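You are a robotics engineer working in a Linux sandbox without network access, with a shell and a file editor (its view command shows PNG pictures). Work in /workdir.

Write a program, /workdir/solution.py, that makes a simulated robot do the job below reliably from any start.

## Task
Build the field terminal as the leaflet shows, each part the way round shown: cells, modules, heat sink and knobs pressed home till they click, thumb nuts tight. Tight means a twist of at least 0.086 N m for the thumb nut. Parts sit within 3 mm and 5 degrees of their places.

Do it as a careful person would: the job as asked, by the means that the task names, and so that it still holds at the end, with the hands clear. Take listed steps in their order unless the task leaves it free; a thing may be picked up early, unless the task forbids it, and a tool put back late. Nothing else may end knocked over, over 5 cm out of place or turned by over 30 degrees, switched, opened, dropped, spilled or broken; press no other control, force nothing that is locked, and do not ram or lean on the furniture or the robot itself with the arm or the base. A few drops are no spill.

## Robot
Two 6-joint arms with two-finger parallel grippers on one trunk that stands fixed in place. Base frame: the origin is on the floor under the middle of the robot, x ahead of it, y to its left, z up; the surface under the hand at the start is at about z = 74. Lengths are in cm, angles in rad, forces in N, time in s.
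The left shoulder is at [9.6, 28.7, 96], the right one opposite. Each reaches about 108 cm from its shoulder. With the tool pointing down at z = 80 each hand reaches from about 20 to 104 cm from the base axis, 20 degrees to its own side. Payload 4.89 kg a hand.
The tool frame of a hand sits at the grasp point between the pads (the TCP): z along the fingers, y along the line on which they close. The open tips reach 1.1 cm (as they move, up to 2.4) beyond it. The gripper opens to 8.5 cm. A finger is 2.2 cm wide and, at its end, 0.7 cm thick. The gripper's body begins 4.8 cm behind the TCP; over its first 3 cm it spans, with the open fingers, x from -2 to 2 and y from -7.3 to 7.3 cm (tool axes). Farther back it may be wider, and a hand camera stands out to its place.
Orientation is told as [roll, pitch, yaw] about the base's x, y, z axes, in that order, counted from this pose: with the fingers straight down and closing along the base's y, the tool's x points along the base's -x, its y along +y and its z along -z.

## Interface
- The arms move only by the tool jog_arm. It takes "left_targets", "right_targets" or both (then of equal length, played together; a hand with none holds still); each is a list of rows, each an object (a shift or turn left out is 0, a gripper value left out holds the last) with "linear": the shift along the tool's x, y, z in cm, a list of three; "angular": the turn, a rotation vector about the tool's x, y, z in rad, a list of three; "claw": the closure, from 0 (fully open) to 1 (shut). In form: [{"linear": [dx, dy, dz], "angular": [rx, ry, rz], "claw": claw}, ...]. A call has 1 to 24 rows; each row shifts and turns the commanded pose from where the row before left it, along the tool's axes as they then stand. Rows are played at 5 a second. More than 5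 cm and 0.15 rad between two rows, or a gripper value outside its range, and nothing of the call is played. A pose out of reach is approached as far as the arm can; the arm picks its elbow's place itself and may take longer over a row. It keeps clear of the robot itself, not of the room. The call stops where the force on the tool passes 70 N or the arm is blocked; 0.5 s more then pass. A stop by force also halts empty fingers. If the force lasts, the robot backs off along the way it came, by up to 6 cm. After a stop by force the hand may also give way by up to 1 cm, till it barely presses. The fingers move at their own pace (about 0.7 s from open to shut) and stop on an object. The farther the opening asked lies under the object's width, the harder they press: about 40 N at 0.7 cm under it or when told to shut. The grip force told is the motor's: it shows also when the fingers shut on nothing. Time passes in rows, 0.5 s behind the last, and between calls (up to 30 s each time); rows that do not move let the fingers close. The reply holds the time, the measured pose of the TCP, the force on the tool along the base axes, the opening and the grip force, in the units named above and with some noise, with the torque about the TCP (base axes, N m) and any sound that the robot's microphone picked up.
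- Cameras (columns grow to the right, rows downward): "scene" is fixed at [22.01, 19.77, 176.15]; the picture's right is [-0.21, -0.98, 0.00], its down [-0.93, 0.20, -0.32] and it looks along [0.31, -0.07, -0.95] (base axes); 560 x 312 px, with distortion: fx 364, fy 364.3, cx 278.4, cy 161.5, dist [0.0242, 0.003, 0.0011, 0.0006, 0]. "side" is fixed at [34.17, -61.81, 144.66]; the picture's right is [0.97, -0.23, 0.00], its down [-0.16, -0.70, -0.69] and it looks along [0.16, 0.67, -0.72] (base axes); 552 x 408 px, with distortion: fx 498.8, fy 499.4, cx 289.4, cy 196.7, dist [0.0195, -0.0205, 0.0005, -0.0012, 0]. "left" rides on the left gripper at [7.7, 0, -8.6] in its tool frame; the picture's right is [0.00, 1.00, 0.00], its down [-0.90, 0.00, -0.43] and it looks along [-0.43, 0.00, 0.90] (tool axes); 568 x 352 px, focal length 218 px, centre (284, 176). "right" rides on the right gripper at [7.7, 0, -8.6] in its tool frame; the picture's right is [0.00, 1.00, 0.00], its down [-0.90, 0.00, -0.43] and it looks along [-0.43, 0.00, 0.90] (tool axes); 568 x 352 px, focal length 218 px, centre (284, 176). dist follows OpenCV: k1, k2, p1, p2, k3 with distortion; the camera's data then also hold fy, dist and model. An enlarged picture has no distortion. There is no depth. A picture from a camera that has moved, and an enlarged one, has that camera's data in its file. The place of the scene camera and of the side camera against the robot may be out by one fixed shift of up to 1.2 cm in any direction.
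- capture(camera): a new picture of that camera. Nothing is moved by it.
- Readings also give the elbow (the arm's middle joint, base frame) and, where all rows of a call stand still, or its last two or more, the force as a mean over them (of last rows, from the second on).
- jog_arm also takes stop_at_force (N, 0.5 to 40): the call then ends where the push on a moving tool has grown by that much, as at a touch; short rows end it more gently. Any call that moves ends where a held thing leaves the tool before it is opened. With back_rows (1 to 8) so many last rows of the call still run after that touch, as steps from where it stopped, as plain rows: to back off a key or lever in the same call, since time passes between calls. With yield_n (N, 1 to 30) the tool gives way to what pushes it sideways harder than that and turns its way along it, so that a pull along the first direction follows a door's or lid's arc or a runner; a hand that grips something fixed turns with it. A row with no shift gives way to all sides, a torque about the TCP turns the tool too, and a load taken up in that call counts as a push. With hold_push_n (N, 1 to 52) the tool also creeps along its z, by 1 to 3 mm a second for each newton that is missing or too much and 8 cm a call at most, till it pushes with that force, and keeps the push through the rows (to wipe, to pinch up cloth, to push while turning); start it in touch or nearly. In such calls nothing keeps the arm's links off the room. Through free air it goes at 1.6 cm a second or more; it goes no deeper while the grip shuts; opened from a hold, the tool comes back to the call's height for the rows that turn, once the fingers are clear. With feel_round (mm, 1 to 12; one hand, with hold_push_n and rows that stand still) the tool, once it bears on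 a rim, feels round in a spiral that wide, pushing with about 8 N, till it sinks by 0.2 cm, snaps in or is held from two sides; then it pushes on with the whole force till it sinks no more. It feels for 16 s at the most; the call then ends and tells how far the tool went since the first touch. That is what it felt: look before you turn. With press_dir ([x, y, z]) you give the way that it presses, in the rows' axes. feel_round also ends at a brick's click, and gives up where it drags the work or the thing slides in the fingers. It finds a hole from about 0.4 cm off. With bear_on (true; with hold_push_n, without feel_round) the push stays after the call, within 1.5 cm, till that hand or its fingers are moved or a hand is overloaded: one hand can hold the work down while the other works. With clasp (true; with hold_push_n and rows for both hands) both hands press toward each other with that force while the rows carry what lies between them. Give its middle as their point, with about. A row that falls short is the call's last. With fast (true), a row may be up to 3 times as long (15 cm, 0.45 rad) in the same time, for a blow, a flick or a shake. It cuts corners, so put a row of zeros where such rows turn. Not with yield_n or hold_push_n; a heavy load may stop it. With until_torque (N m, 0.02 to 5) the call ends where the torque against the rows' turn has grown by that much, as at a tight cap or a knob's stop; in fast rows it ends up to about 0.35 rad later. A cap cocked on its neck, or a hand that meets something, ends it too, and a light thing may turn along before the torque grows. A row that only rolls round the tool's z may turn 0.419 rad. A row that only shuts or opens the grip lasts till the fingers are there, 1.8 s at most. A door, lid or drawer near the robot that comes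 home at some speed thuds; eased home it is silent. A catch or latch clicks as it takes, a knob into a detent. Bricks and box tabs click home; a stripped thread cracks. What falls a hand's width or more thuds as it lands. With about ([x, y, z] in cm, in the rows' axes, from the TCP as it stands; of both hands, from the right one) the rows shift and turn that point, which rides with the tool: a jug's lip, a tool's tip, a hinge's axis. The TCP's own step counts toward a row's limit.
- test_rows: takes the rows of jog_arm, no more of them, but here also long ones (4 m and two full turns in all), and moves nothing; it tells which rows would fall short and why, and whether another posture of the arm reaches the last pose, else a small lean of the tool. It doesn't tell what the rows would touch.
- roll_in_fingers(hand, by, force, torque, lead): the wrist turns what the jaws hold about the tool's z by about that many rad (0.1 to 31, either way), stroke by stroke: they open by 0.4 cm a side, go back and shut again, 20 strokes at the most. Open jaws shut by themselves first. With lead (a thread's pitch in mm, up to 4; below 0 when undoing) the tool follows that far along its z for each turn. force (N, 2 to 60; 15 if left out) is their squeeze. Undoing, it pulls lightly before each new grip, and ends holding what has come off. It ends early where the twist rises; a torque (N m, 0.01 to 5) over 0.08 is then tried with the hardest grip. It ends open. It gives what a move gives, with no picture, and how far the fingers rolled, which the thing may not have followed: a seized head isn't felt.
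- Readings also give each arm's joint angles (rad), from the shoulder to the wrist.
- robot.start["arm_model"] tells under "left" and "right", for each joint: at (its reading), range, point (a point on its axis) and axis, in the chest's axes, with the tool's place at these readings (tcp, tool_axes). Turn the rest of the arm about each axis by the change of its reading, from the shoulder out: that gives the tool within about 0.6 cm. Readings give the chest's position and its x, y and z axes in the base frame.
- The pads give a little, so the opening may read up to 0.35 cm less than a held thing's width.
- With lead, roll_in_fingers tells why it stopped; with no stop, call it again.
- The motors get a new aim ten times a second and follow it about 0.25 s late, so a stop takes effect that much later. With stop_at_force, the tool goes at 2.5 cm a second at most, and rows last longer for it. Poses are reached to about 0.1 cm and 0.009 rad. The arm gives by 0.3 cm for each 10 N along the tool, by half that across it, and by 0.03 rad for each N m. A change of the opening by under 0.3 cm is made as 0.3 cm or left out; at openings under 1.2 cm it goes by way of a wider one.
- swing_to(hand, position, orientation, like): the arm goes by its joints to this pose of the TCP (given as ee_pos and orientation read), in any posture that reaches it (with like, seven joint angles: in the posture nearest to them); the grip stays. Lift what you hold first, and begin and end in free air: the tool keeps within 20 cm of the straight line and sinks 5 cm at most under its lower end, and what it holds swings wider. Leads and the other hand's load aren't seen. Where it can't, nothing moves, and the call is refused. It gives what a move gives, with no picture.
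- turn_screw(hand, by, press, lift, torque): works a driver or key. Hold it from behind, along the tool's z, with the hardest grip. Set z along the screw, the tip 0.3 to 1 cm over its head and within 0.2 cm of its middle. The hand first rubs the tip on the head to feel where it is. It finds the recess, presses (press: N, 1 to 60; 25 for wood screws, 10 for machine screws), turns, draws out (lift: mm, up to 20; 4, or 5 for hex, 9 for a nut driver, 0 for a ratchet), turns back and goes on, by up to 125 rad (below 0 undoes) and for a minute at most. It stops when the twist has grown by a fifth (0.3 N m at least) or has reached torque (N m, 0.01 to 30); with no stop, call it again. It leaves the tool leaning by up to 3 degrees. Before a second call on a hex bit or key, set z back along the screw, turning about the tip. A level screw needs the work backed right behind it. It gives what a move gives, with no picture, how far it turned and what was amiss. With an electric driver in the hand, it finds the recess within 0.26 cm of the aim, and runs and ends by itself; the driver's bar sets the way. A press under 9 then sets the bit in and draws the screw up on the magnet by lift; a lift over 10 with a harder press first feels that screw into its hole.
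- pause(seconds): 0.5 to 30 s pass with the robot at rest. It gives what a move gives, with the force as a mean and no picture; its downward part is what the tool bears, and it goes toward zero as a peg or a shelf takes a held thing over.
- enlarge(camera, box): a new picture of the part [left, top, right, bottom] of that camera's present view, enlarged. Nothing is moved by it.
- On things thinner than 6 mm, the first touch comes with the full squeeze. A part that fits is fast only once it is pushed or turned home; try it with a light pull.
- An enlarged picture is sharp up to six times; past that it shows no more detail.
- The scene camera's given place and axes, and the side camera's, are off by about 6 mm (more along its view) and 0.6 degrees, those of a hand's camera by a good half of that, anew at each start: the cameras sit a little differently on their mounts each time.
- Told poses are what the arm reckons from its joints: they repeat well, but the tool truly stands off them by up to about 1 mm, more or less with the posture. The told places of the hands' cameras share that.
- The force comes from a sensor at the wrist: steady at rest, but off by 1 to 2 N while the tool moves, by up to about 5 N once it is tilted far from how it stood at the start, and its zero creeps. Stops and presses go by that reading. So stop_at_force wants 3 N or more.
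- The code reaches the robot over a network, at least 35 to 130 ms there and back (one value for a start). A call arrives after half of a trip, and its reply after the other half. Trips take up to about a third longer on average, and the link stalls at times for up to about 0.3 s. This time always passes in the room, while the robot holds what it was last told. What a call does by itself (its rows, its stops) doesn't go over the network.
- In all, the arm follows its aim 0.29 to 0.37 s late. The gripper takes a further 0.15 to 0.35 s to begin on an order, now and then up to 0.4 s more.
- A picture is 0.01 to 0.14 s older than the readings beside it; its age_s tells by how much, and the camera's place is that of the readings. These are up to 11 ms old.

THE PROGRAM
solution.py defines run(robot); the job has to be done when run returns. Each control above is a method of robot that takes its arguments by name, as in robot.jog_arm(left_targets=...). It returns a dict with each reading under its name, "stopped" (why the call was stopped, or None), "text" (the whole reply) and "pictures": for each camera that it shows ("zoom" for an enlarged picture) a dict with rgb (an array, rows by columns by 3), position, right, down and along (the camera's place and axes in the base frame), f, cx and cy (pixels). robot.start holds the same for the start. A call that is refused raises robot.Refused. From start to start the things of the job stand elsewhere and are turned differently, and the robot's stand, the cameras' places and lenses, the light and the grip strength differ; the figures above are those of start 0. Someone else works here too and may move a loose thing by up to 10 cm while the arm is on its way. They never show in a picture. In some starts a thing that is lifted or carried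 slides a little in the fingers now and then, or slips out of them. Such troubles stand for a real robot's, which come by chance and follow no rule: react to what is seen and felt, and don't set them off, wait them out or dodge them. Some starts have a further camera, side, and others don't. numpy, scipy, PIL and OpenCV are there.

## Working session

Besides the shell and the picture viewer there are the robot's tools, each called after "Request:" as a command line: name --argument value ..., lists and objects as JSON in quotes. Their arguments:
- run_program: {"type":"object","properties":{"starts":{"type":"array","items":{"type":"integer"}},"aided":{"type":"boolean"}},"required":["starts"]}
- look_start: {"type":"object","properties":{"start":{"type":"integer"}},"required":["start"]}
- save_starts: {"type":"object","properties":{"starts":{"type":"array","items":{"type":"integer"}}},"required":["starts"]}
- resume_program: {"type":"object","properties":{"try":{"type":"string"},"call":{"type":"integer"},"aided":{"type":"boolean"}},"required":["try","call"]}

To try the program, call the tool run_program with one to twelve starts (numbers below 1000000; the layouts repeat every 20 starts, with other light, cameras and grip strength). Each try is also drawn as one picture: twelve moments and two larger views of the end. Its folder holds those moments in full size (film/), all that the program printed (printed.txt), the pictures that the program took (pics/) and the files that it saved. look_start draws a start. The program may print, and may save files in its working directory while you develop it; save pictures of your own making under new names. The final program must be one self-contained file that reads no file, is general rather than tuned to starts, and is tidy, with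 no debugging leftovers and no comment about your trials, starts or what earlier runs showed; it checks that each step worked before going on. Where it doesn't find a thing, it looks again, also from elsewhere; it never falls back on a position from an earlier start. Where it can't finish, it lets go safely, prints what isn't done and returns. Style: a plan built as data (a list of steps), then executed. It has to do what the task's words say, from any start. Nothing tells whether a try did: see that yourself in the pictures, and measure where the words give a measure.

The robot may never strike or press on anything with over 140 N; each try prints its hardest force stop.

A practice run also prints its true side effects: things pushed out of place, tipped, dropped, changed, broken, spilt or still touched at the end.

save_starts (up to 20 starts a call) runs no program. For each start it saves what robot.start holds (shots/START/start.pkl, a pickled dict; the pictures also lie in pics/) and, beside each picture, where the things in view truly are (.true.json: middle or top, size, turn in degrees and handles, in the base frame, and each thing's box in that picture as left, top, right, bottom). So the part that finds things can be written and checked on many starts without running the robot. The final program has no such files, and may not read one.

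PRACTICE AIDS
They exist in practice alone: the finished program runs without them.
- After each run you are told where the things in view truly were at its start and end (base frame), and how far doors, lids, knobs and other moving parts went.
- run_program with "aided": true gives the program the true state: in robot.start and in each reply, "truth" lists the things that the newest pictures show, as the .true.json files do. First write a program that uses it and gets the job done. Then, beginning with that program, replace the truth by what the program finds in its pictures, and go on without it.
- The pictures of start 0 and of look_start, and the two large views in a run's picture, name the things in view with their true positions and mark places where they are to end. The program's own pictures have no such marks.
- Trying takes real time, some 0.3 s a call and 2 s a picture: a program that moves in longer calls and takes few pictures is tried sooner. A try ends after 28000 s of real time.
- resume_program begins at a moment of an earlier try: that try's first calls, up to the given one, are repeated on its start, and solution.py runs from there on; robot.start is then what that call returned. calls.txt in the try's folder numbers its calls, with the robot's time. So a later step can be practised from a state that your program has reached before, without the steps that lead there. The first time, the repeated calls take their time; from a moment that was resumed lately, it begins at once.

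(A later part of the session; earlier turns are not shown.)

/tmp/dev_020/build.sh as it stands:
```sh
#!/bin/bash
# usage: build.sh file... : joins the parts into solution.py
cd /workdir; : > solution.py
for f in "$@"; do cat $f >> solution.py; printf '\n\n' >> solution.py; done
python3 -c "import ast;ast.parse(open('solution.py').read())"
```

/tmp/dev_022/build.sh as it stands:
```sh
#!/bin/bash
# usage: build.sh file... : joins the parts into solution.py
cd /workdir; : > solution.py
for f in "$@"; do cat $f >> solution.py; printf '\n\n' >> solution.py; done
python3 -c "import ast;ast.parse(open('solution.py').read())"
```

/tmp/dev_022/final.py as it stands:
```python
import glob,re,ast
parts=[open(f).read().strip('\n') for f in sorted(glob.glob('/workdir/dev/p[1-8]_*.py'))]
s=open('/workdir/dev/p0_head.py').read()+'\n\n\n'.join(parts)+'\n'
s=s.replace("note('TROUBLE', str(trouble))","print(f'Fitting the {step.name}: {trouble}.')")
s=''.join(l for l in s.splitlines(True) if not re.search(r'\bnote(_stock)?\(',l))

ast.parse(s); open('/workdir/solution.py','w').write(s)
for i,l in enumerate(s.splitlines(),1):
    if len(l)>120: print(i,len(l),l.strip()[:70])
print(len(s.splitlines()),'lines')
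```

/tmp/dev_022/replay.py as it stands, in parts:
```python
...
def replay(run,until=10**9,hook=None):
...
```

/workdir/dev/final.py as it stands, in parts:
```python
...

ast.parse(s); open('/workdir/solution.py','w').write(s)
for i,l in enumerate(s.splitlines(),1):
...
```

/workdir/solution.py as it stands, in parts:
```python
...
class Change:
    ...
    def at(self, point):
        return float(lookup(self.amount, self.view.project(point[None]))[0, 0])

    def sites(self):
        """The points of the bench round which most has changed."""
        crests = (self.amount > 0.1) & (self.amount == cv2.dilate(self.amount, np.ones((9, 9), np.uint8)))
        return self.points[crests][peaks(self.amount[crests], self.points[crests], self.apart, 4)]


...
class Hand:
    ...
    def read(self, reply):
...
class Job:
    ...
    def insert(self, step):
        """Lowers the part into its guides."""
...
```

```bash
cd /workdir && cat dev/p4_find.py dev/p7_bench.py
```

```text
# ----------------------------------------------------------------------------
# Finding things by their colours
# ----------------------------------------------------------------------------

def tones(rgb):
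    """Redness, yellowness and the log of the brightness."""
    r, g, b = np.moveaxis(np.asarray(rgb, np.float32), -1, 0)
    total = r + g + b + 60
    return np.stack([(r - g) / total, (g - b) / total, np.log(total)], -1)


def balanced(view):
    """The picture's tones, with the light and the colour cast set by the bare bench."""
    if view.tones is None:
        image = cv2.GaussianBlur(view.rgb.astype(np.float32), (0, 0), 0.8)
        raw = tones(image)
        smooth = np.abs(raw[..., 2] - cv2.blur(raw[..., 2], (9, 9))) < 0.015
        plain = smooth & (np.abs(raw[..., :2]).max(-1) < 0.06)
        if plain.sum() < 500:
            plain = np.ones_like(plain)
        plain &= raw[..., 2] > np.percentile(raw[..., 2][plain], 90) - 0.35
        view.tones = tones(image * BENCH / np.median(image[plain], axis=0))
    return view.tones


def bare(shades):
    """Whether balanced tones may be those of the bench."""
    return (np.hypot(shades[..., 0], shades[..., 1]) < 0.035) & (shades[..., 2] > 5.9)


def resemblance(seen, expected, shiny, glare):
    """1 where the tones seen may be the expected ones in another light, down to 0."""
    vivid, hue = np.hypot(*expected[:, :2].T), unit(expected[:, :2] + 1e-6)
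    red, yellow, light = np.moveaxis(seen, -1, 0)
    along, across = red * hue[:, 0] + yellow * hue[:, 1], yellow * hue[:, 0] - red * hue[:, 1]
    pale = along - np.clip(along, (0.55 - 0.5 * glare) * vivid, 1.4 * vivid)
    miss = (pale / (0.025 + 0.1 * vivid)) ** 2 + (across / (0.03 + 0.25 * vivid)) ** 2
    lighter = light - expected[:, 2]
    leeway = np.where(shiny, 0.7, np.where(vivid > 0.1, 0.6, 0.35)) + glare * (lighter > 0)
    return np.exp(-0.5 * (miss + (lighter / leeway) ** 2))


def blobs(view, hue):
    """Middles (pixels) and areas (square cm on the bench) of the patches of one hue."""
    image = balanced(view)
    red, yellow, light = np.moveaxis(image, -1, 0)
    if hue == 'any':
        ground = cv2.medianBlur((light * 35).clip(0, 255).astype(np.uint8), 81) / 35
        mask = (np.hypot(red, yellow) > 0.04) | (np.abs(light - ground + 0.06) > 0.22)
    else:
        mask = {'warm': (yellow > 0.045) & (red + yellow > 0.08) & (red > -0.15 * yellow),
                'blue': red + yellow < -0.12,
                'red': (red > 0.11) & (yellow < 0.045),
                'dark': (light < 5.75) & (np.abs(red) < 0.04) & (np.abs(yellow) < 0.04)}[hue]
    mask = mask.astype(np.uint8)
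    if hue != 'dark':
        mask = cv2.morphologyEx(mask, cv2.MORPH_CLOSE, np.ones((5, 5), np.uint8))
    found = []
    for contour in cv2.findContours(mask, cv2.RETR_LIST, cv2.CHAIN_APPROX_SIMPLE)[0]:
        if len(contour) >= 4:
            hull = cv2.convexHull(contour)[:, 0].astype(float)
            flat = view.at_height(hull, TABLE + 1)[:, :2].astype(np.float32)
            found.append((np.array(cv2.minAreaRect(contour)[0]), cv2.contourArea(flat)))
    return found


PROBES = 32


class Look:
    """What a shape looks like from above, as coloured probe points on it and in a ring round it.
    It looks the same after a turn by `period`, which is 0 for a round one."""

    def __init__(self, solids, period, glare):
        corners = np.vstack([solid.corners for solid in solids])
        low, high = corners.min(0), corners.max(0)
        self.glare, self.radius = glare, np.linalg.norm(corners[:, :2], axis=1).max()
        self.bounds = np.array(list(product(*zip(low, high))))
        self.step = min(0.6, 0.15 * self.radius + 0.05)
        self.swing = min(0.26, 0.8 / self.radius) if period else 0.0
        self.yaws = np.arange(0, period, self.swing) if period else np.zeros(1)
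        pitch = 0.07 if self.radius < 4 else 0.11
        x, y = np.meshgrid(np.arange(low[0] - 1.2, high[0] + 1.2, pitch), np.arange(low[1] - 1.2, high[1] + 1.2, pitch))
        origin = np.array([0.0, 0.0, 500.0])
        rays = unit(np.c_[x.ravel(), y.ravel(), np.full(x.size, high[2])] - origin)
        far, colour, shiny, owner = cast([(solids, np.eye(4))], origin, rays)
        gap = cv2.distanceTransform((owner < 0).reshape(x.shape).astype(np.uint8), cv2.DIST_L2, 3).ravel() * pitch
        points = origin + rays * np.where(owner < 0, 500 - high[2] / 2, far)[:, None]
        used = (owner == 0) | (np.abs(gap - 0.8) < 0.2)
        groups = np.unique(colour.round(), axis=0, return_inverse=True)[1].ravel()
        members = [np.flatnonzero((groups == group) & used) for group in range(groups.max() + 1)]
        members = [m for m in members if len(m) > 0.01 * (owner == 0).sum()]
        chosen = np.concatenate([np.random.default_rng(0).choice(m, PROBES, replace=len(m) < PROBES) for m in members])
        self.weights = np.array([len(m) ** 0.25 for m in members])
        self.weights /= self.weights.sum()
        soft = cv2.GaussianBlur(colour.reshape(*x.shape, 3), (0, 0), 0.08 / pitch).reshape(-1, 3)
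        self.points, self.tones, self.ring = points[chosen], tones(soft[chosen]), owner[chosen] < 0
        self.inward = np.flatnonzero(~self.ring)[cKDTree(self.points[~self.ring]).query(self.points[self.ring])[1]]
        self.shiny = shiny[chosen]

    def likeness(self, view, places, anywhere=False):
        """For each place (x, y, yaw, height): 1 where the picture shows just these colours, down to 0.
        The ring has to show the bare bench or, for a thing that may lie anywhere, any other colour."""
        x, y, yaw, lift = (places[:, k, None] for k in range(4))
        u, v, w = self.points.T
        pixels = view.project(np.stack([x + u * np.cos(yaw) - v * np.sin(yaw), y + u * np.sin(yaw) + v * np.cos(yaw),
                                        TABLE + lift + w], -1))
        seen = lookup(balanced(view), pixels)
        alike = resemblance(seen, self.tones, self.shiny, self.glare)
        if anywhere:
            contrast = (seen[:, self.ring] - seen[:, self.inward]) / (0.04, 0.04, 0.25)
            alike[:, self.ring] = 1 - np.exp(-0.5 * (contrast ** 2).sum(-1))
        alike = np.where(view.shown(pixels), alike, 0.3).reshape(len(places), -1, PROBES).mean(2)
        return np.exp(np.log(0.95 * alike + 0.05) @ self.weights)

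    def scores(self, views, places, anywhere=False):
        parts = np.array_split(places, len(places) // 1000 + 1)
        return np.hstack([[self.likeness(view, part, anywhere) for view in views] for part in parts]).mean(0)

    def search(self, views, places, anywhere=False):
        """The likeness of the best of these places, improved in ever finer steps, and that place."""
        around = np.array(list(product((0, -1, 1), (0, -1, 1), (0, -1, 1), (0, -1, 1) if anywhere else (0,))))
        results = []
        for best in places[np.argsort(-self.scores(views, places, anywhere))[:1 if anywhere else 3]]:
            for share in (0.7, 0.7, 0.4, 0.4, 0.2, 0.2):
                tried = best + share * around * (self.step, self.step, self.swing, 0.5)
                scores = self.scores(views, tried, anywhere)
                best = tried[scores.argmax()]
            results.append((scores.max(), best))
        return max(results, key=lambda result: result[0])


def spread_places(middle, reach, step, yaws, lift=0.0, anchor=(0.0, 0.0)):
    """Places (x, y, yaw, height) that put the anchor of a shape on a grid round the middle."""
    grid = np.arange(-round(reach / step), round(reach / step) + 1) * step
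    x, y, yaw = (a.ravel() for a in np.meshgrid(middle[0] + grid, middle[1] + grid, yaws))
    return np.c_[x - anchor[0] * np.cos(yaw) + anchor[1] * np.sin(yaw),
                 y - anchor[0] * np.sin(yaw) - anchor[1] * np.cos(yaw), yaw, np.full(len(x), lift)]


def peaks(scores, places, apart, count):
    """Indices of the best places that lie some way apart."""
    scores, found = np.array(scores, float), []
    while len(found) < count and scores.max(initial=0) > 0:
        found.append(scores.argmax())
        scores[np.linalg.norm(places[:, :2] - places[found[-1], :2], axis=1) < apart] = 0
    return found


@dataclass(eq=False)
class Spot:
    """A place where a thing seems to lie. At a `sure` one it lies upright, as things do before they are handled;
    one that is `astray` only tells where it was last seen."""
    kind: 'Kind'
    pose: np.ndarray
    score: float
    sure: bool = False
    astray: bool = False

    @property
    def middle(self):
        return apply(self.pose, self.kind.middle)


class Kind:
    """A sort of thing. Its `marks` are patches of colour to find it by: hue, least and greatest area, the patch's
    place on it and how far off that may seem. After a fall it may have tipped over by `tumbles` quarter turns.
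    Where its edges repeat, a `plain` shape stands in for it till its place is nearly known."""

    def __init__(self, name, solids, period, marks, tumbles=(), lift=0.0, glare=0.0, plain=None):
        self.name, self.solids, self.period, self.marks, self.lift = name, solids, period, marks, lift
        self.look, self.tumbles, self.plain = Look(solids, period, glare), tumbles, plain or solids
        self.middle, self.large = self.look.bounds.mean(0), self.look.radius > 5
        self.vertices = np.vstack([solid.corners for solid in solids])
        self.stances = [(np.eye(4), self.look)]
        for tumble in tumbles:
            for spin in np.arange(0, period, TURN / 4) if period and tumble == 1 else [0.0]:
                stance = inv(self.ground(tumble, spin))
                lying = [solid.moved(stance) for solid in solids]
                self.stances.append((stance, Look(lying, TURN if tumble == 1 else period, glare)))

    def ground(self, tumble, spin):
        """The frame, in the thing's own, of what it rests on when it has tipped over so far in this direction."""
        pose = shift(z=self.middle[2]) @ turn(z=spin) @ turn(y=tumble * TURN / 4)
        return pose @ shift(z=apply(inv(pose), self.vertices)[:, 2].min())

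    def corners(self, pose, pad=0.0):
        return apply(pose, self.look.bounds + pad * np.sign(self.look.bounds - self.middle))

    def tinted(self, shades):
        """How well each of these tones suits one of this kind's colours."""
        palette = np.unique([(*solid.colour, solid.shiny) for solid in self.solids if solid.colour[0] >= 0], axis=0)
        return resemblance(shades[..., None, :], tones(palette[:, :3]), palette[:, 3], self.look.glare).max(-1)

    def sightings(self, stations, hidden=lambda view, point: False):
        """Where sets of neighbouring views seem to show this kind upright on the bench, the likeliest first."""
        look, scores, places = self.look, [], []
        for views, (hue, least, most, anchor, reach) in product(stations, self.marks):
            for pixel, area in blobs(views[0], hue):
                seed = views[0].at_height([pixel], TABLE + self.lift + anchor[2])[0]
                if least <= area <= most and not hidden(views[0], seed):
                    around = spread_places(seed, reach, look.step, look.yaws, self.lift, anchor)
                    places.append(look.search(views[:1], around)[1])
                    scores.append(look.scores(views, places[-1][None])[0])
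        best = peaks(scores, np.array(places), max(1.4, 0.6 * look.radius), 12)
        return [Spot(self, on_table(*places[i]), scores[i]) for i in best]

    def strays(self, views, site, reach):
        """Where views from several sides seem to show this kind lying anyhow, on anything, near the site."""
        found = []
        for stance, look in self.stances:
            places = np.vstack([spread_places(site, reach, 1.4 * look.step, look.yaws, lift) for lift in (0.5, 3.5)])
            spots = []
            for view in views:
                eye = view.pose[:3, 3]
                for i in peaks(look.scores([view], places, True), places, max(1.0, 0.4 * look.radius), 2):
                    x, y, yaw, lift = look.search([view], places[i:i + 1], True)[1]
                    lifts = np.arange(0, 5.6, 0.3)
                    nearer = (lifts - lift) / (eye[2] - TABLE - self.middle[2] - lift)
                    ray = np.c_[x + nearer * (eye[0] - x), y + nearer * (eye[1] - y), yaw + 0 * lifts, lifts]
                    score, place = look.search(views, ray, True)
                    spots.append(Spot(self, on_table(*place) @ stance, score))
            middles = np.array([spot.middle for spot in spots])
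            found += [spots[i] for i in peaks([spot.score for spot in spots], middles, 0.5, 2)]
        return sorted(found, key=lambda spot: -spot.score)


class Change:
    """How much has appeared, in the colours and on the scale of a part, since a picture was taken from the same place.
    What is pictured has since been carried by `moved`. Whatever lies at a `vacated` spot counts as new,
    and nothing within the outline of the `masked` points does."""

    def __init__(self, kind, before, now, moved, vacated, masked=()):
        self.view, self.level = now, TABLE + 1.5
        pixels = np.stack(np.meshgrid(*map(np.arange, now.size)), -1)
        points = now.at_height(pixels.reshape(-1, 2), self.level).reshape(*pixels.shape[:2], 3)
        earlier = before.project(apply(inv(moved), points))
        old, new = tones(before.sample(earlier, 1.0)), tones(now.sample(pixels, 1.0))
        old += np.median(new - old, axis=(0, 1))
        near = np.ones((5, 5), np.uint8)
        beyond = np.max([np.maximum(a - cv2.dilate(b, near), cv2.erode(b, near) - a)
                         for a, b in ((old, new), (new, old))], axis=0)
        changed = np.clip(np.linalg.norm(beyond.clip(0) / (0.025, 0.025, 0.1), axis=-1) - 0.4, 0, 1)
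        for spot in vacated:
            changed[box_gap(points * (1, 1, 0), raised(spot.pose, -spot.pose[2, 3]), spot.kind.look.bounds) < 0.6] = 1
        changed *= now.shown(pixels) & before.shown(earlier) & ~bare(balanced(now))
        changed = (changed * np.clip(2 * kind.tinted(balanced(now)) - 0.4, 0, 1)).astype(np.float32)
        if len(masked):
            cv2.fillConvexPoly(changed, cv2.convexHull(now.project(masked).astype(np.int32)), 0)
        side = np.sqrt(np.ptp(kind.look.bounds, axis=0)[:2].prod()) * now.f / (now.pose[2, 3] - self.level)
        self.amount = cv2.GaussianBlur(changed, (0, 0), 0.35 * side)
        self.points, self.apart = points, kind.look.radius + 1.5

    def at(self, point):
        return float(lookup(self.amount, self.view.project(point[None]))[0, 0])

    def sites(self):
        """The points of the bench round which most has changed."""
        crests = (self.amount > 0.1) & (self.amount == cv2.dilate(self.amount, np.ones((9, 9), np.uint8)))
        return self.points[crests][peaks(self.amount[crests], self.points[crests], self.apart, 5)]


CASE = Kind('case', case_shape(), TURN,
            [('red', 0.15, 4, (3.5, -3.1, 1.7), 0.6), ('warm', 0.2, 1.2, (2.8, 6.7, 0.6), 0.6)])
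CELL = Kind('cell', cell_shape(), TURN, [('blue', 4, 18, (-0.55, 0, 0.9), 0.6)])
PROCESSOR = Kind('processor module', processor_shape(), TURN,
                 [('red', 4, 20, (0, 0, 0.5), 0.9), ('any', 8, 26, (0, 0, 0.5), 0.5)], [1, 2], glare=0.5)
RADIO = Kind('radio module', radio_shape(), TURN,
             [('warm', 0.3, 2.5, (0, 1.12, 0.8), 0.3), ('any', 3, 16, (0, 0, 0.5), 0.7)], [1, 2], glare=0.3)
SINK = Kind('heat sink', sink_shape(), TURN / 4, [('warm', 2.5, 15, (0, 0, 0.7), 0.3)], [1, 2],
            plain=[box(0, 0, 2.6, 2.6, 0, 1.12, COPPER, shiny=True, foot=True)])
SPEAKER = Kind('speaker', speaker_shape(), 0,
               [('dark', 3, 12, (0, 0, 0.7), 0.5), ('any', 4, 14, (0, 0, 0.7), 0.5)], [1, 2])
DISPLAY = Kind('display', display_shape(), TURN / 2,
               [('dark', 20, 75, (0, 0, 0.8), 1.8), ('any', 45, 90, (0, 0, 0.8), 0.6)])
KEYBOARD = Kind('keyboard', keyboard_shape(), TURN, [('warm', 2.5, 9, (0, -1.65, 1.0), 0.6)])
PLATE = Kind('face plate', plate_shape(), TURN, [('warm', 1.2, 6, (0, -8.13, 0.65), 0.6)], lift=1.2)
KNOB = Kind('knob', knob_shape(), 0, [('dark', 1.5, 7, (0, 0, 0.7), 0.4), ('any', 2, 8, (0, 0, 0.7), 0.4)], [1, 2])
NUT = Kind('thumb nut', nut_shape(), 0, [('warm', 1.0, 5, (0, 0, 0.6), 0.4), ('any', 1, 6, (0, 0, 0.6), 0.4)], [1, 2])
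# ----------------------------------------------------------------------------
# What is known of the bench, and free ways across it
# ----------------------------------------------------------------------------

CONFIRMED, URGENT = 2.0, 3.0


@dataclass(eq=False)
class Load:
    """A part between the fingers, its pose in the tool frame, and how often it may yet be tried in this grip."""
    kind: Kind
    grip: Grip
    pose: np.ndarray
    tries: int


@dataclass(eq=False)
class Record:
    """A view to compare later ones with, and where the hand was for it. One of the case has that one's pose."""
    hand: Hand
    tool: np.ndarray
    view: View
    case: np.ndarray = None

    def remoteness(self, point):
        middle = self.view.at_height([self.view.size / 2], TABLE)[0]
        return np.linalg.norm((point - middle)[:2]) - (8 if self.case is not None else 0)


class Bench:
    def __init__(self):
        self.case, self.built, self.done = None, list(CASE.solids), []
        self.spots, self.vacated, self.records = [], [], []
        self.skyline = Skyline(np.zeros((0, 3)))

    def wanted(self):
        return Counter(step.kind for step in PLAN if step not in self.done)

    def add(self, step):
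        self.done.append(step)
        self.built += [solid.moved(shift(*step.seat)) for solid in step.kind.solids]

    def scene(self):
        return [(self.built, self.case)]

    def candidates(self, kind):
        return sorted((spot for spot in self.spots if spot.kind is kind), key=lambda spot: -spot.score)

    def loose(self):
        """The spots that most likely hold the parts still to be fitted."""
        return [spot for kind, count in self.wanted().items() for spot in self.candidates(kind)[:count]]

    def enter(self, spot):
        self.spots = [s for s in self.spots if s.kind is not spot.kind or distance(s.pose, spot.pose) > 1.4] + [spot]
        return spot

    def known(self, spot):
        """Whether this is a part that is fitted already, or another one that lies where it always did."""
        poses = [self.case @ shift(*step.seat) for step in self.done if step.kind is spot.kind]
        poses += [other.pose for other in self.loose() if other.sure and other.kind is spot.kind]
        return any(np.linalg.norm(apply(pose, spot.kind.middle) - spot.middle) < 1.2 for pose in poses)

    def lose(self, kind, pose):
        """Notes that a part has to be looked for, round this pose."""
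        self.enter(Spot(kind, pose, URGENT, astray=True))

    def take_away(self, spot):
        self.spots.remove(spot)
        if spot.sure:
            self.vacated.append(spot)

    def hidden(self, view, point):
        """Whether the case or something tall stands between the camera and this point."""
        ray = point + np.arange(0, 26, 0.4)[:, None] * unit(view.pose[:3, 3] - point)
        return self.skyline.gap(ray).min() < 0.2 or box_gap(ray, self.case, CASE.look.bounds * (1, 1, 0.7)).min() == 0

    def take_stock(self, stations):
        """Finds the tall things and the loose parts in the views of a survey."""
        tall = np.vstack([tall_points(views) for views in stations])
        tall = tall[(box_gap(tall, self.case, CASE.look.bounds) > 2) & (tall[:, 2] > TABLE + 3.2)]
        self.skyline = Skyline(np.vstack([tall, leaflet_points(tall)]))
        seen = [spot for kind in self.wanted() for spot in kind.sightings(stations, self.hidden) if spot.score > 0.45]
        for spot in seen:
            rivals = [other.score for other in seen if other.kind is not spot.kind
                      and box_gap(spot.pose[:3, 3], other.pose, other.kind.look.bounds) < 0.3 + other.kind.lift]
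            score = spot.score - 2 * (max([spot.score] + rivals) - spot.score)
            if score > 0.45:
                self.spots.append(replace(spot, score=score, sure=score > 0.78))

    def clearance(self, poses, opening, load=None, ignore=None, case=None):
        """The least gap between the hand, at these poses, and the things on the bench.
        The case counts as a closed box unless its solids are given."""
        balls = hand_balls(opening)
        if load:
            balls = np.vstack([balls, np.c_[load.kind.corners(load.pose), np.zeros(8)]])
        points = np.array([apply(pose, balls[:, :3]) for pose in poses])
        gaps = [self.skyline.gap(points)]
        gaps += [box_gap(points, s.pose, s.kind.look.bounds) + 0.2 for s in self.loose() if s.sure and s is not ignore]
        if case:
            gaps.append(case.gap(apply(inv(self.case), points)))
        elif self.case is not None:
            gaps.append(box_gap(points, self.case, CASE.look.bounds * (1, 1, 1.1)) + 0.2)
        return float((np.min(gaps, axis=0) - balls[:, 3]).min())

    def route(self, hand, goal):
        """The least gap on the way to the goal, and waypoints as low and as direct as the things in between allow."""
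        start, routes = hand.aim, []
        ends = min(self.clearance([pose], hand.opening, hand.load) for pose in (start, goal))
        for rise, out, back in sorted(product((0, 4, 9, 15, 22), (0, 6, 13), (0, 6, 13)), key=sum):
            height = min(start[2, 3], goal[2, 3]) + rise
            first, last = (raised(pose, max(height - pose[2, 3], 0)) for pose in (start, goal))
            points = [first, shift(x=-out) @ first, shift(x=-back) @ last, last, goal]
            points = [b for a, b in zip([start] + points, points) if not np.allclose(a, b)] or [goal]
            poses = [pose for a, b in zip([start] + points, points) for pose in hand.line(a, b, 2.0)]
            if all(hand.reaches(pose) for pose in points[:-1]):
                routes.append((self.clearance(poses, hand.opening, hand.load), points))
                if routes[-1][0] > min(2.0, ends - 0.1):
                    break
        return max(routes, key=lambda route: route[0], default=(0, [goal]))

    def free(self, points):
        """Whether the survey showed nothing but the bench at these points."""
        votes = np.zeros(len(points))
        for view in (record.view for record in self.records):
            pixels = view.project(points)
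            votes += view.shown(pixels) * np.where(bare(lookup(balanced(view), pixels)), 1, -1)
        return votes > 0

    def open_place(self, kind, hand):
        """A point of the bench, close to the hand, with room for this part and the fingers, where it hasn't lain."""
        x, y = np.meshgrid(np.arange(36, 76, 1.5), hand.sign * np.arange(-10, 41, 1.5))
        points = np.c_[x.ravel(), y.ravel(), np.full(x.size, TABLE)]
        spots = self.loose() + [spot for spot in self.vacated if spot.kind is kind]
        gaps = [box_gap(points, spot.pose, spot.kind.look.bounds) for spot in spots]
        gaps.append(box_gap(points, self.case, CASE.look.bounds) - 3)
        room = np.minimum(np.min(gaps, axis=0) - kind.look.radius, self.skyline.gap(points) - 7)
        around = spread_places((0, 0), kind.look.radius + 1.5, 0.7, [0])[:, :3]
        order = np.argsort(np.linalg.norm(points[:, :2] - hand.pose[:2, 3], axis=1) - 15 * np.minimum(room, 4))
        return next((points[i] for i in order if self.free(points[i] + around).all()), points[order[0]])
```

```bash
cd /workdir && python3 dev/final.py && bash dev/build.sh dev/p[1-8]_*.py dev/x_rec.py && cat dev/x_rec.py dev/replay.py && ls runs | tail -30 && timeout 500 python3 /tmp/t1.py 022_start75 2>&1 | tail -20
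```

```text
1953 lines
import pickle, time, traceback
class Recorder:
    def __init__(self, robot):
        self.robot, self.start, self.Refused, self.log = robot, robot.start, robot.Refused, []
        self.n = 0; self.t = 0
    def __getattr__(self, name):
        def call(**k):
            if self.n >= CAP: raise SystemError('call cap')
            r = getattr(self.robot, name)(**k); self.n += 1; self.t = r.get('time_s', self.t)
            s = dict(r); s['pictures'] = {c: {**p, 'rgb': cv2.imencode('.png', p['rgb'])[1]} for c, p in r.get('pictures', {}).items()}
            self.log.append((name, k, s))
            if r['stopped'] and not any(w in r['stopped'] for w in ('as far along','twist at the','torque grew')): note('   STOP', r['stopped'][:120])
            if r.get('heard'): note('   HEARD', r['heard'])
            return r
        return call
    def save(self):
        s = {k: v for k, v in self.start.items() if k != 'pictures'}
        pickle.dump((s, self.log), open('log.pkl', 'wb'))
CAP = 1500; REC = None; OUT = open('notes.txt', 'w')
np.set_printoptions(precision=2, suppress=True, linewidth=200)
def note(*a):
    print(f'[{REC.n} {REC.t:.0f}s]' if REC else '', *[round(float(v), 2) if isinstance(v, (float, np.floating)) else v[:17] if isinstance(v, str) and ('as far along' in v or 'twist at' in v) else v for v in a], file=OUT, flush=True)
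def six(p): return np.r_[p[:3, 3], rotvec(p)]
def note_stock(bench):
    for kind, n in bench.wanted().items(): note(kind.name, [(round(float(s.score), 2), *s.pose[:2, 3].round(1).tolist()) for s in bench.candidates(kind)[:n + 1]])
_run = run
def run(robot):
    global REC
    REC = Recorder(robot)
    try: _run(REC)
    except Exception: print(traceback.format_exc()[-900:])
    finally: REC.save()
"replays a logged run through the program that made it; stop(n) hands over the job at call n"
import sys,pickle,cv2,numpy as np,os,types
class Halt(BaseException): pass
def replay(run,until=10**9,hook=None):
    src=open(f'/workdir/runs/{run}/solution.py').read(); a=src.index('import pickle, time, traceback'); b=src.find('# practice only: lets')
    src=src[:a]+(src[b:] if b>0 else '')
    M=types.ModuleType('sol'); sys.modules['sol']=M; G=M.__dict__; G['note']=G['note_stock']=lambda *a:None; G['six']=lambda p:np.zeros(6); exec(compile(src,'sol','exec'),G)
    start,L=pickle.load(open(f'/workdir/runs/{run}/log.pkl','rb'))
    class Fake:
        Refused=KeyError; n=0
        def __init__(s): s.start=start
        def __getattr__(s,name):
            def call(**k):
                if s.n>=until: raise Halt
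                nm,kk,r=L[s.n]; s.n+=1; assert nm==name,(s.n,nm,name)
                r=dict(r); r['pictures']={c:{**p,'rgb':cv2.imdecode(p['rgb'],1),'n':s.n} for c,p in r['pictures'].items()}; return r
            return call
    V=G['View']; vi=V.__init__; J=[]; ji=G['Job'].__init__; F=Fake()
    def init(s,p,*a): vi(s,p,*a); s.n=p['n']; s.opening=J[0].hand.opening
    def jinit(s,r): ji(s,r); J.append(s)
    V.__init__=init; G['Job'].__init__=jinit
    if hook: hook(G,F,J,L)
    try: G['run'](F)
    except Halt: pass
    except Exception as e: print('ended',F.n,repr(e)[:200])
    return J[0],G,L
019_start42
019_start46
019_start48
019_start55
019_start57
019_start58
019_start63
020_start55
020_start60
020_start62
020_start63
020_start64
020_start65
020_start66
020_start67
020_start69
020_start70
021_start71
021_start72
021_start73
021_start74
021_start75
021_start76
021_start77
021_start78
021_start79
021_start81
022_start73
022_start75
022_start81
85   grasp [ 73.06057058 -39.43363353  74.515     ] 0.0 ('right', 3.14, 0, -0.25, 0, 0.0, 1.4)
100   grasp [ 66.10421081 -39.54391441  74.515     ] 0.0 ('right', 4.71, 0, 0, 0, 0.0, 2.4)
125 , in go
  File "sol", line 991, in move
  File "sol", line 961, in play
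  File "sol", line 920, in call
  File "/workdir/dev/replay.py", line 15, in call
    nm,kk,r=L[s.n]; s.n+=1; assert nm==name,(s.n,nm,name)
                                   ^^^^^^^^
AssertionError: (125, 'enlarge', 'jog_arm')

Stopped: (125, 'enlarge', 'jog_arm').
ended 126 AssertionError((126, 'enlarge', 'jog_arm'))
```

```bash
cd /workdir && cat > /tmp/c1.py <<'E'
import sys,types,numpy as np; sys.path.insert(0,'/workdir/dev'); from replay import replay
src=open('/workdir/solution.py').read(); src=src[:src.index('import pickle, time, traceback')]
M=types.ModuleType('new'); sys.modules['new']=M; N=M.__dict__; exec(compile(src,'new','exec'),N)
kinds={k.name:k for k in N.values() if isinstance(k,N['Kind'])}
def hook(G,F,J,L):
    import traceback; G['traceback']=traceback
    old=G['Change']
    def both(kind,*a):
        c=old(kind,*a); n=N['Change'](kinds[kind.name],*a)
        f=lambda c:[(*p[:2].round(0).tolist(),round(c.at(p),2)) for p in c.sites()]
        print(F.n,kind.name,'\n  old',f(c),'\n  new',f(n),flush=True); return c
    G['Change']=both
    G['note']=lambda *a: print(F.n,*[np.round(x,2) if not isinstance(x,str) else x for x in a],flush=True) if 'located' in str(a[0]) else None
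replay(sys.argv[1],hook=hook)
E
grep -l changes runs/0{18,20,22}_*/notes.txt | while read f; do echo $f $(grep -c changes $f); done
```

```text
runs/018_start24/notes.txt 1
runs/018_start27/notes.txt 1
runs/018_start34/notes.txt 3
runs/020_start62/notes.txt 3
runs/020_start63/notes.txt 10
runs/020_start69/notes.txt 1
runs/022_start73/notes.txt 1
runs/022_start75/notes.txt 3
```

```bash
cd /workdir && (timeout 560 python3 /tmp/c1.py 022_start75 > /tmp/c75.txt 2>&1 & timeout 560 python3 /tmp/c1.py 020_start63 > /tmp/c63.txt 2>&1; wait); cut -c1-220 /tmp/c75.txt /tmp/c63.txt
```

```text
579 thumb nut 
  old [(67.0, 20.0, 0.98), (67.0, 9.0, 0.95), (72.0, 20.0, 0.92), (70.0, 9.0, 0.91)] 
  new [(89.0, 19.0, 0.64)]
606 thumb nut 
  old [(66.0, 9.0, 0.99), (61.0, 9.0, 0.96), (64.0, 9.0, 0.95), (70.0, 9.0, 0.94)] 
  new [(61.0, 1.0, 0.16), (64.0, 1.0, 0.14)]
620 thumb nut 
  old [(66.0, 21.0, 0.98), (89.0, 19.0, 0.66), (72.0, 10.0, 0.23)] 
  new [(89.0, 19.0, 0.59)]
Stopped: Cannot cast ufunc 'multiply' output from dtype('float64') to dtype('bool') with casting rule 'same_kind'.
Not done: thumb nut 4
Stopped: Cannot cast ufunc 'multiply' output from dtype('float64') to dtype('bool') with casting rule 'same_kind'.
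Not done: speaker, heat sink, display, keyboard, face plate, knob 1, knob 2, thumb nut 1, thumb nut 2, thumb nut 3, thumb nut 4
```

```bash
cd /workdir && sed -i "s/if 'located' in str(a\[0\]) else None/if 'located' in str(a[0]) or 'Error' in str(a[0]) else None/" /tmp/c1.py && timeout 560 python3 /tmp/c1.py 020_start63 2>&1 | cut -c1-220 | tail -20; grep -n "def box_gap" -A8 dev/p*.py; grep -n "def shown" -A14 dev/p*.py
```

```text
    return _wrapfunc(a, 'round', decimals=decimals, out=out)
    return _wrapit(obj, method, *args, **kwds)
    result = getattr(arr, method)(*args, **kwds)
numpy._core._exceptions._UFuncOutputCastingError: Cannot cast ufunc 'multiply' output from dtype('float64') to dtype('bool') with casting rule 'same_kind'

Stopped: Cannot cast ufunc 'multiply' output from dtype('float64') to dtype('bool') with casting rule 'same_kind'.
Not done: speaker, heat sink, display, keyboard, face plate, knob 1, knob 2, thumb nut 1, thumb nut 2, thumb nut 3, thumb nut 4
dev/p4_room.py:91:def box_gap(points, pose, bounds):
dev/p4_room.py-92-    local = apply(inv(pose), points)
dev/p4_room.py-93-    return np.linalg.norm(np.maximum(np.maximum(bounds.min(0) - local, local - bounds.max(0)), 0), axis=-1)
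dev/p3_see.py:39:    def shown(self, pixels):
dev/p3_see.py-40-        """Whether these pixels lie in the picture and not behind the hand."""
dev/p3_see.py-41-        if self.hidden is None:
dev/p3_see.py-42-            self.hidden = np.zeros(self.rgb.shape[:2], np.uint8)
dev/p3_see.py-43-            for solids, pose in self.clutter:
dev/p3_see.py-44-                for solid in solids:
dev/p3_see.py-45-                    corners = self.project(apply(pose, solid.corners)).clip(-9999, 9999).astype(np.int32)
dev/p3_see.py-46-                    cv2.fillConvexPoly(self.hidden, cv2.convexHull(corners), 1)
dev/p3_see.py-47-        column, row = np.moveaxis(np.clip(pixels + 0.5, 0, self.size - 1).astype(int), -1, 0)
dev/p3_see.py-48-        return self.inside(pixels) & (self.hidden[row, column] == 0)
dev/p3_see.py-49-
dev/p3_see.py-50-    def sample(self, pixels, blur=0.7):
dev/p3_see.py-51-        blur = round(blur * 2) / 2 + 0.2
dev/p3_see.py-52-        if blur not in self.blurs:
dev/p3_see.py-53-            self.blurs[blur] = cv2.GaussianBlur(self.rgb.astype(np.float32), (0, 0), blur)
```

```bash
cd /workdir && sed -i "s/np.round(x,2) if not isinstance(x,str) else x/np.round(x,2) if not isinstance(x,(str,bool,np.bool_)) else x/" /tmp/c1.py && (timeout 560 python3 /tmp/c1.py 020_start62 > /tmp/c62.txt 2>&1 & timeout 560 python3 /tmp/c1.py 020_start63 > /tmp/c63.txt 2>&1; wait); cut -c1-220 /tmp/c62.txt /tmp/c63.txt; tail -42 runs/022_start75/notes.txt | cut -c1-160 | grep -v stray
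```

```text
499 thumb nut 
  old [(67.0, 30.0, 1.0), (67.0, 18.0, 0.99), (63.0, 17.0, 0.97), (67.0, 24.0, 0.85)] 
  new [(70.0, 29.0, 0.11)]
526 thumb nut 
  old [(67.0, 29.0, 0.98), (67.0, 18.0, 0.97), (64.0, 29.0, 0.94), (64.0, 17.0, 0.93)] 
  new [(51.0, 19.0, 0.22)]
536 thumb nut 
  old [(62.0, 28.0, 0.88), (50.0, 20.0, 0.77)] 
  new [(50.0, 20.0, 0.69)]
543   located 0.85 [50.32 19.99 74.52] 0.06 True
The terminal is built.
221   located 0.76 [ 87.44 -21.85  74.73] 0.07 True
582 thumb nut 
  old [(62.0, 23.0, 0.95), (57.0, 22.0, 0.89), (57.0, 33.0, 0.84), (61.0, 28.0, 0.75)] 
  new [(48.0, 35.0, 0.58)]
608 thumb nut 
  old [(62.0, 23.0, 0.97), (60.0, 33.0, 0.96), (57.0, 22.0, 0.89), (61.0, 29.0, 0.88)] 
  new [(48.0, 35.0, 0.81)]
622 thumb nut 
  old [(62.0, 22.0, 0.98), (58.0, 21.0, 0.96), (53.0, 11.0, 0.11)] 
  new []
631 thumb nut 
  old [(60.0, 32.0, 0.96), (57.0, 32.0, 0.91), (58.0, 21.0, 0.88), (61.0, 26.0, 0.83)] 
  new [(48.0, 34.0, 0.71)]
633 thumb nut 
  old [(61.0, 32.0, 0.99), (62.0, 22.0, 0.98), (58.0, 32.0, 0.97), (64.0, 33.0, 0.95)] 
  new [(58.0, 32.0, 0.12), (65.0, 33.0, 0.11), (62.0, 33.0, 0.11)]
642 thumb nut 
  old [(67.0, 23.0, 0.92), (66.0, 34.0, 0.89)] 
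  new []
657 thumb nut 
  old [(66.0, 23.0, 0.97), (69.0, 8.0, 0.7), (69.0, 4.0, 0.55), (88.0, -22.0, 0.3)] 
  new [(86.0, -20.0, 0.23)]
677 thumb nut 
  old [(62.0, -53.0, 0.25), (62.0, -57.0, 0.16)] 
  new []
691 thumb nut 
  old [] 
  new []
693 thumb nut 
  old [(89.0, -20.0, 0.28)] 
  new []
699   located 0.42 [61.96 23.35 74.81] 1.67 False
760   located 0.86 [47.73 34.89 74.75] 1.59 False
778   located 0.84 [46.58 33.41 74.52] 0.02 True
The terminal is built.
[612 1526s]    underside 1.31 118 0.52
[612 1526s]    underside 1.83 134 0.06
[618 1538s]    underside 0.36 0 0
[618 1538s]    underside 2.78 168 0.1
[620 1546s]   changes False [(66.4, 20.8, 0.98), (88.9, 19.2, 0.66), (71.8, 10.5, 0.23)]
[626 1554s]    underside 0.15 0 0
[626 1554s]    underside 2.99 213 0.18
[632 1565s]    underside 0.49 0 0
[632 1565s]    underside 2.65 112 0.12
[632 1565s]   located 0.58 [89.28 18.87 74.47] 0.15 False
[632 1565s]   grasp [89.28 18.87 74.47] 0.15 ('left', 4.71, 0, 0, 0, -0.6, 0.4)
[636 1579s]   at grasp [ 0.12  0.3   0.06  0.08 -0.14  0.  ] tool [-0.02 -0.05  0.06] 0.78
[637 1581s]   shut 1.56 39.2 [-0.9 -0.3  2. ]
[638 1581s]   load [ 0.01 -0.06 -0.  ]/0.56 [ 0.02 -0.02  0.03]/0.59 [-0.13  0.    0.1 ]/0.74 [-0.02  0.15  0.  ]
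[640 1588s] , in feel
    return self.play(self.line(self.aim, goal, stride), rest=rest, stop_at_force=force)
           ~~~~~~~~~^^^^^^^^^^^^^^^^^^^^^^^^^^^^^^^^^^^^^^^^^^^^^^^^^^^^^^^^^^^^^^^^^^^
  File "solution.py", line 950, in play
    self.read(self.call('jog_arm', **{self.side + '_targets': rows}, **options))
              ~~~~~~~~~^^^^^^^^^^^^^^^^^^^^^^^^^^^^^^^^^^^^^^^^^^^^^^^^^^^^^^^^
  File "solution.py", line 909, in call
    return getattr(self.robot, control)(**arguments)
           ~~~~~~~~~~~~~~~~~~~~~~~~~~~~^^^^^^^^^^^^^
  File "solution.py", line 1959, in call
    if self.n >= CAP: raise SystemError('call cap')
                      ^^^^^^^^^^^^^^^^^^^^^^^^^^^^^
SystemError: call cap
```

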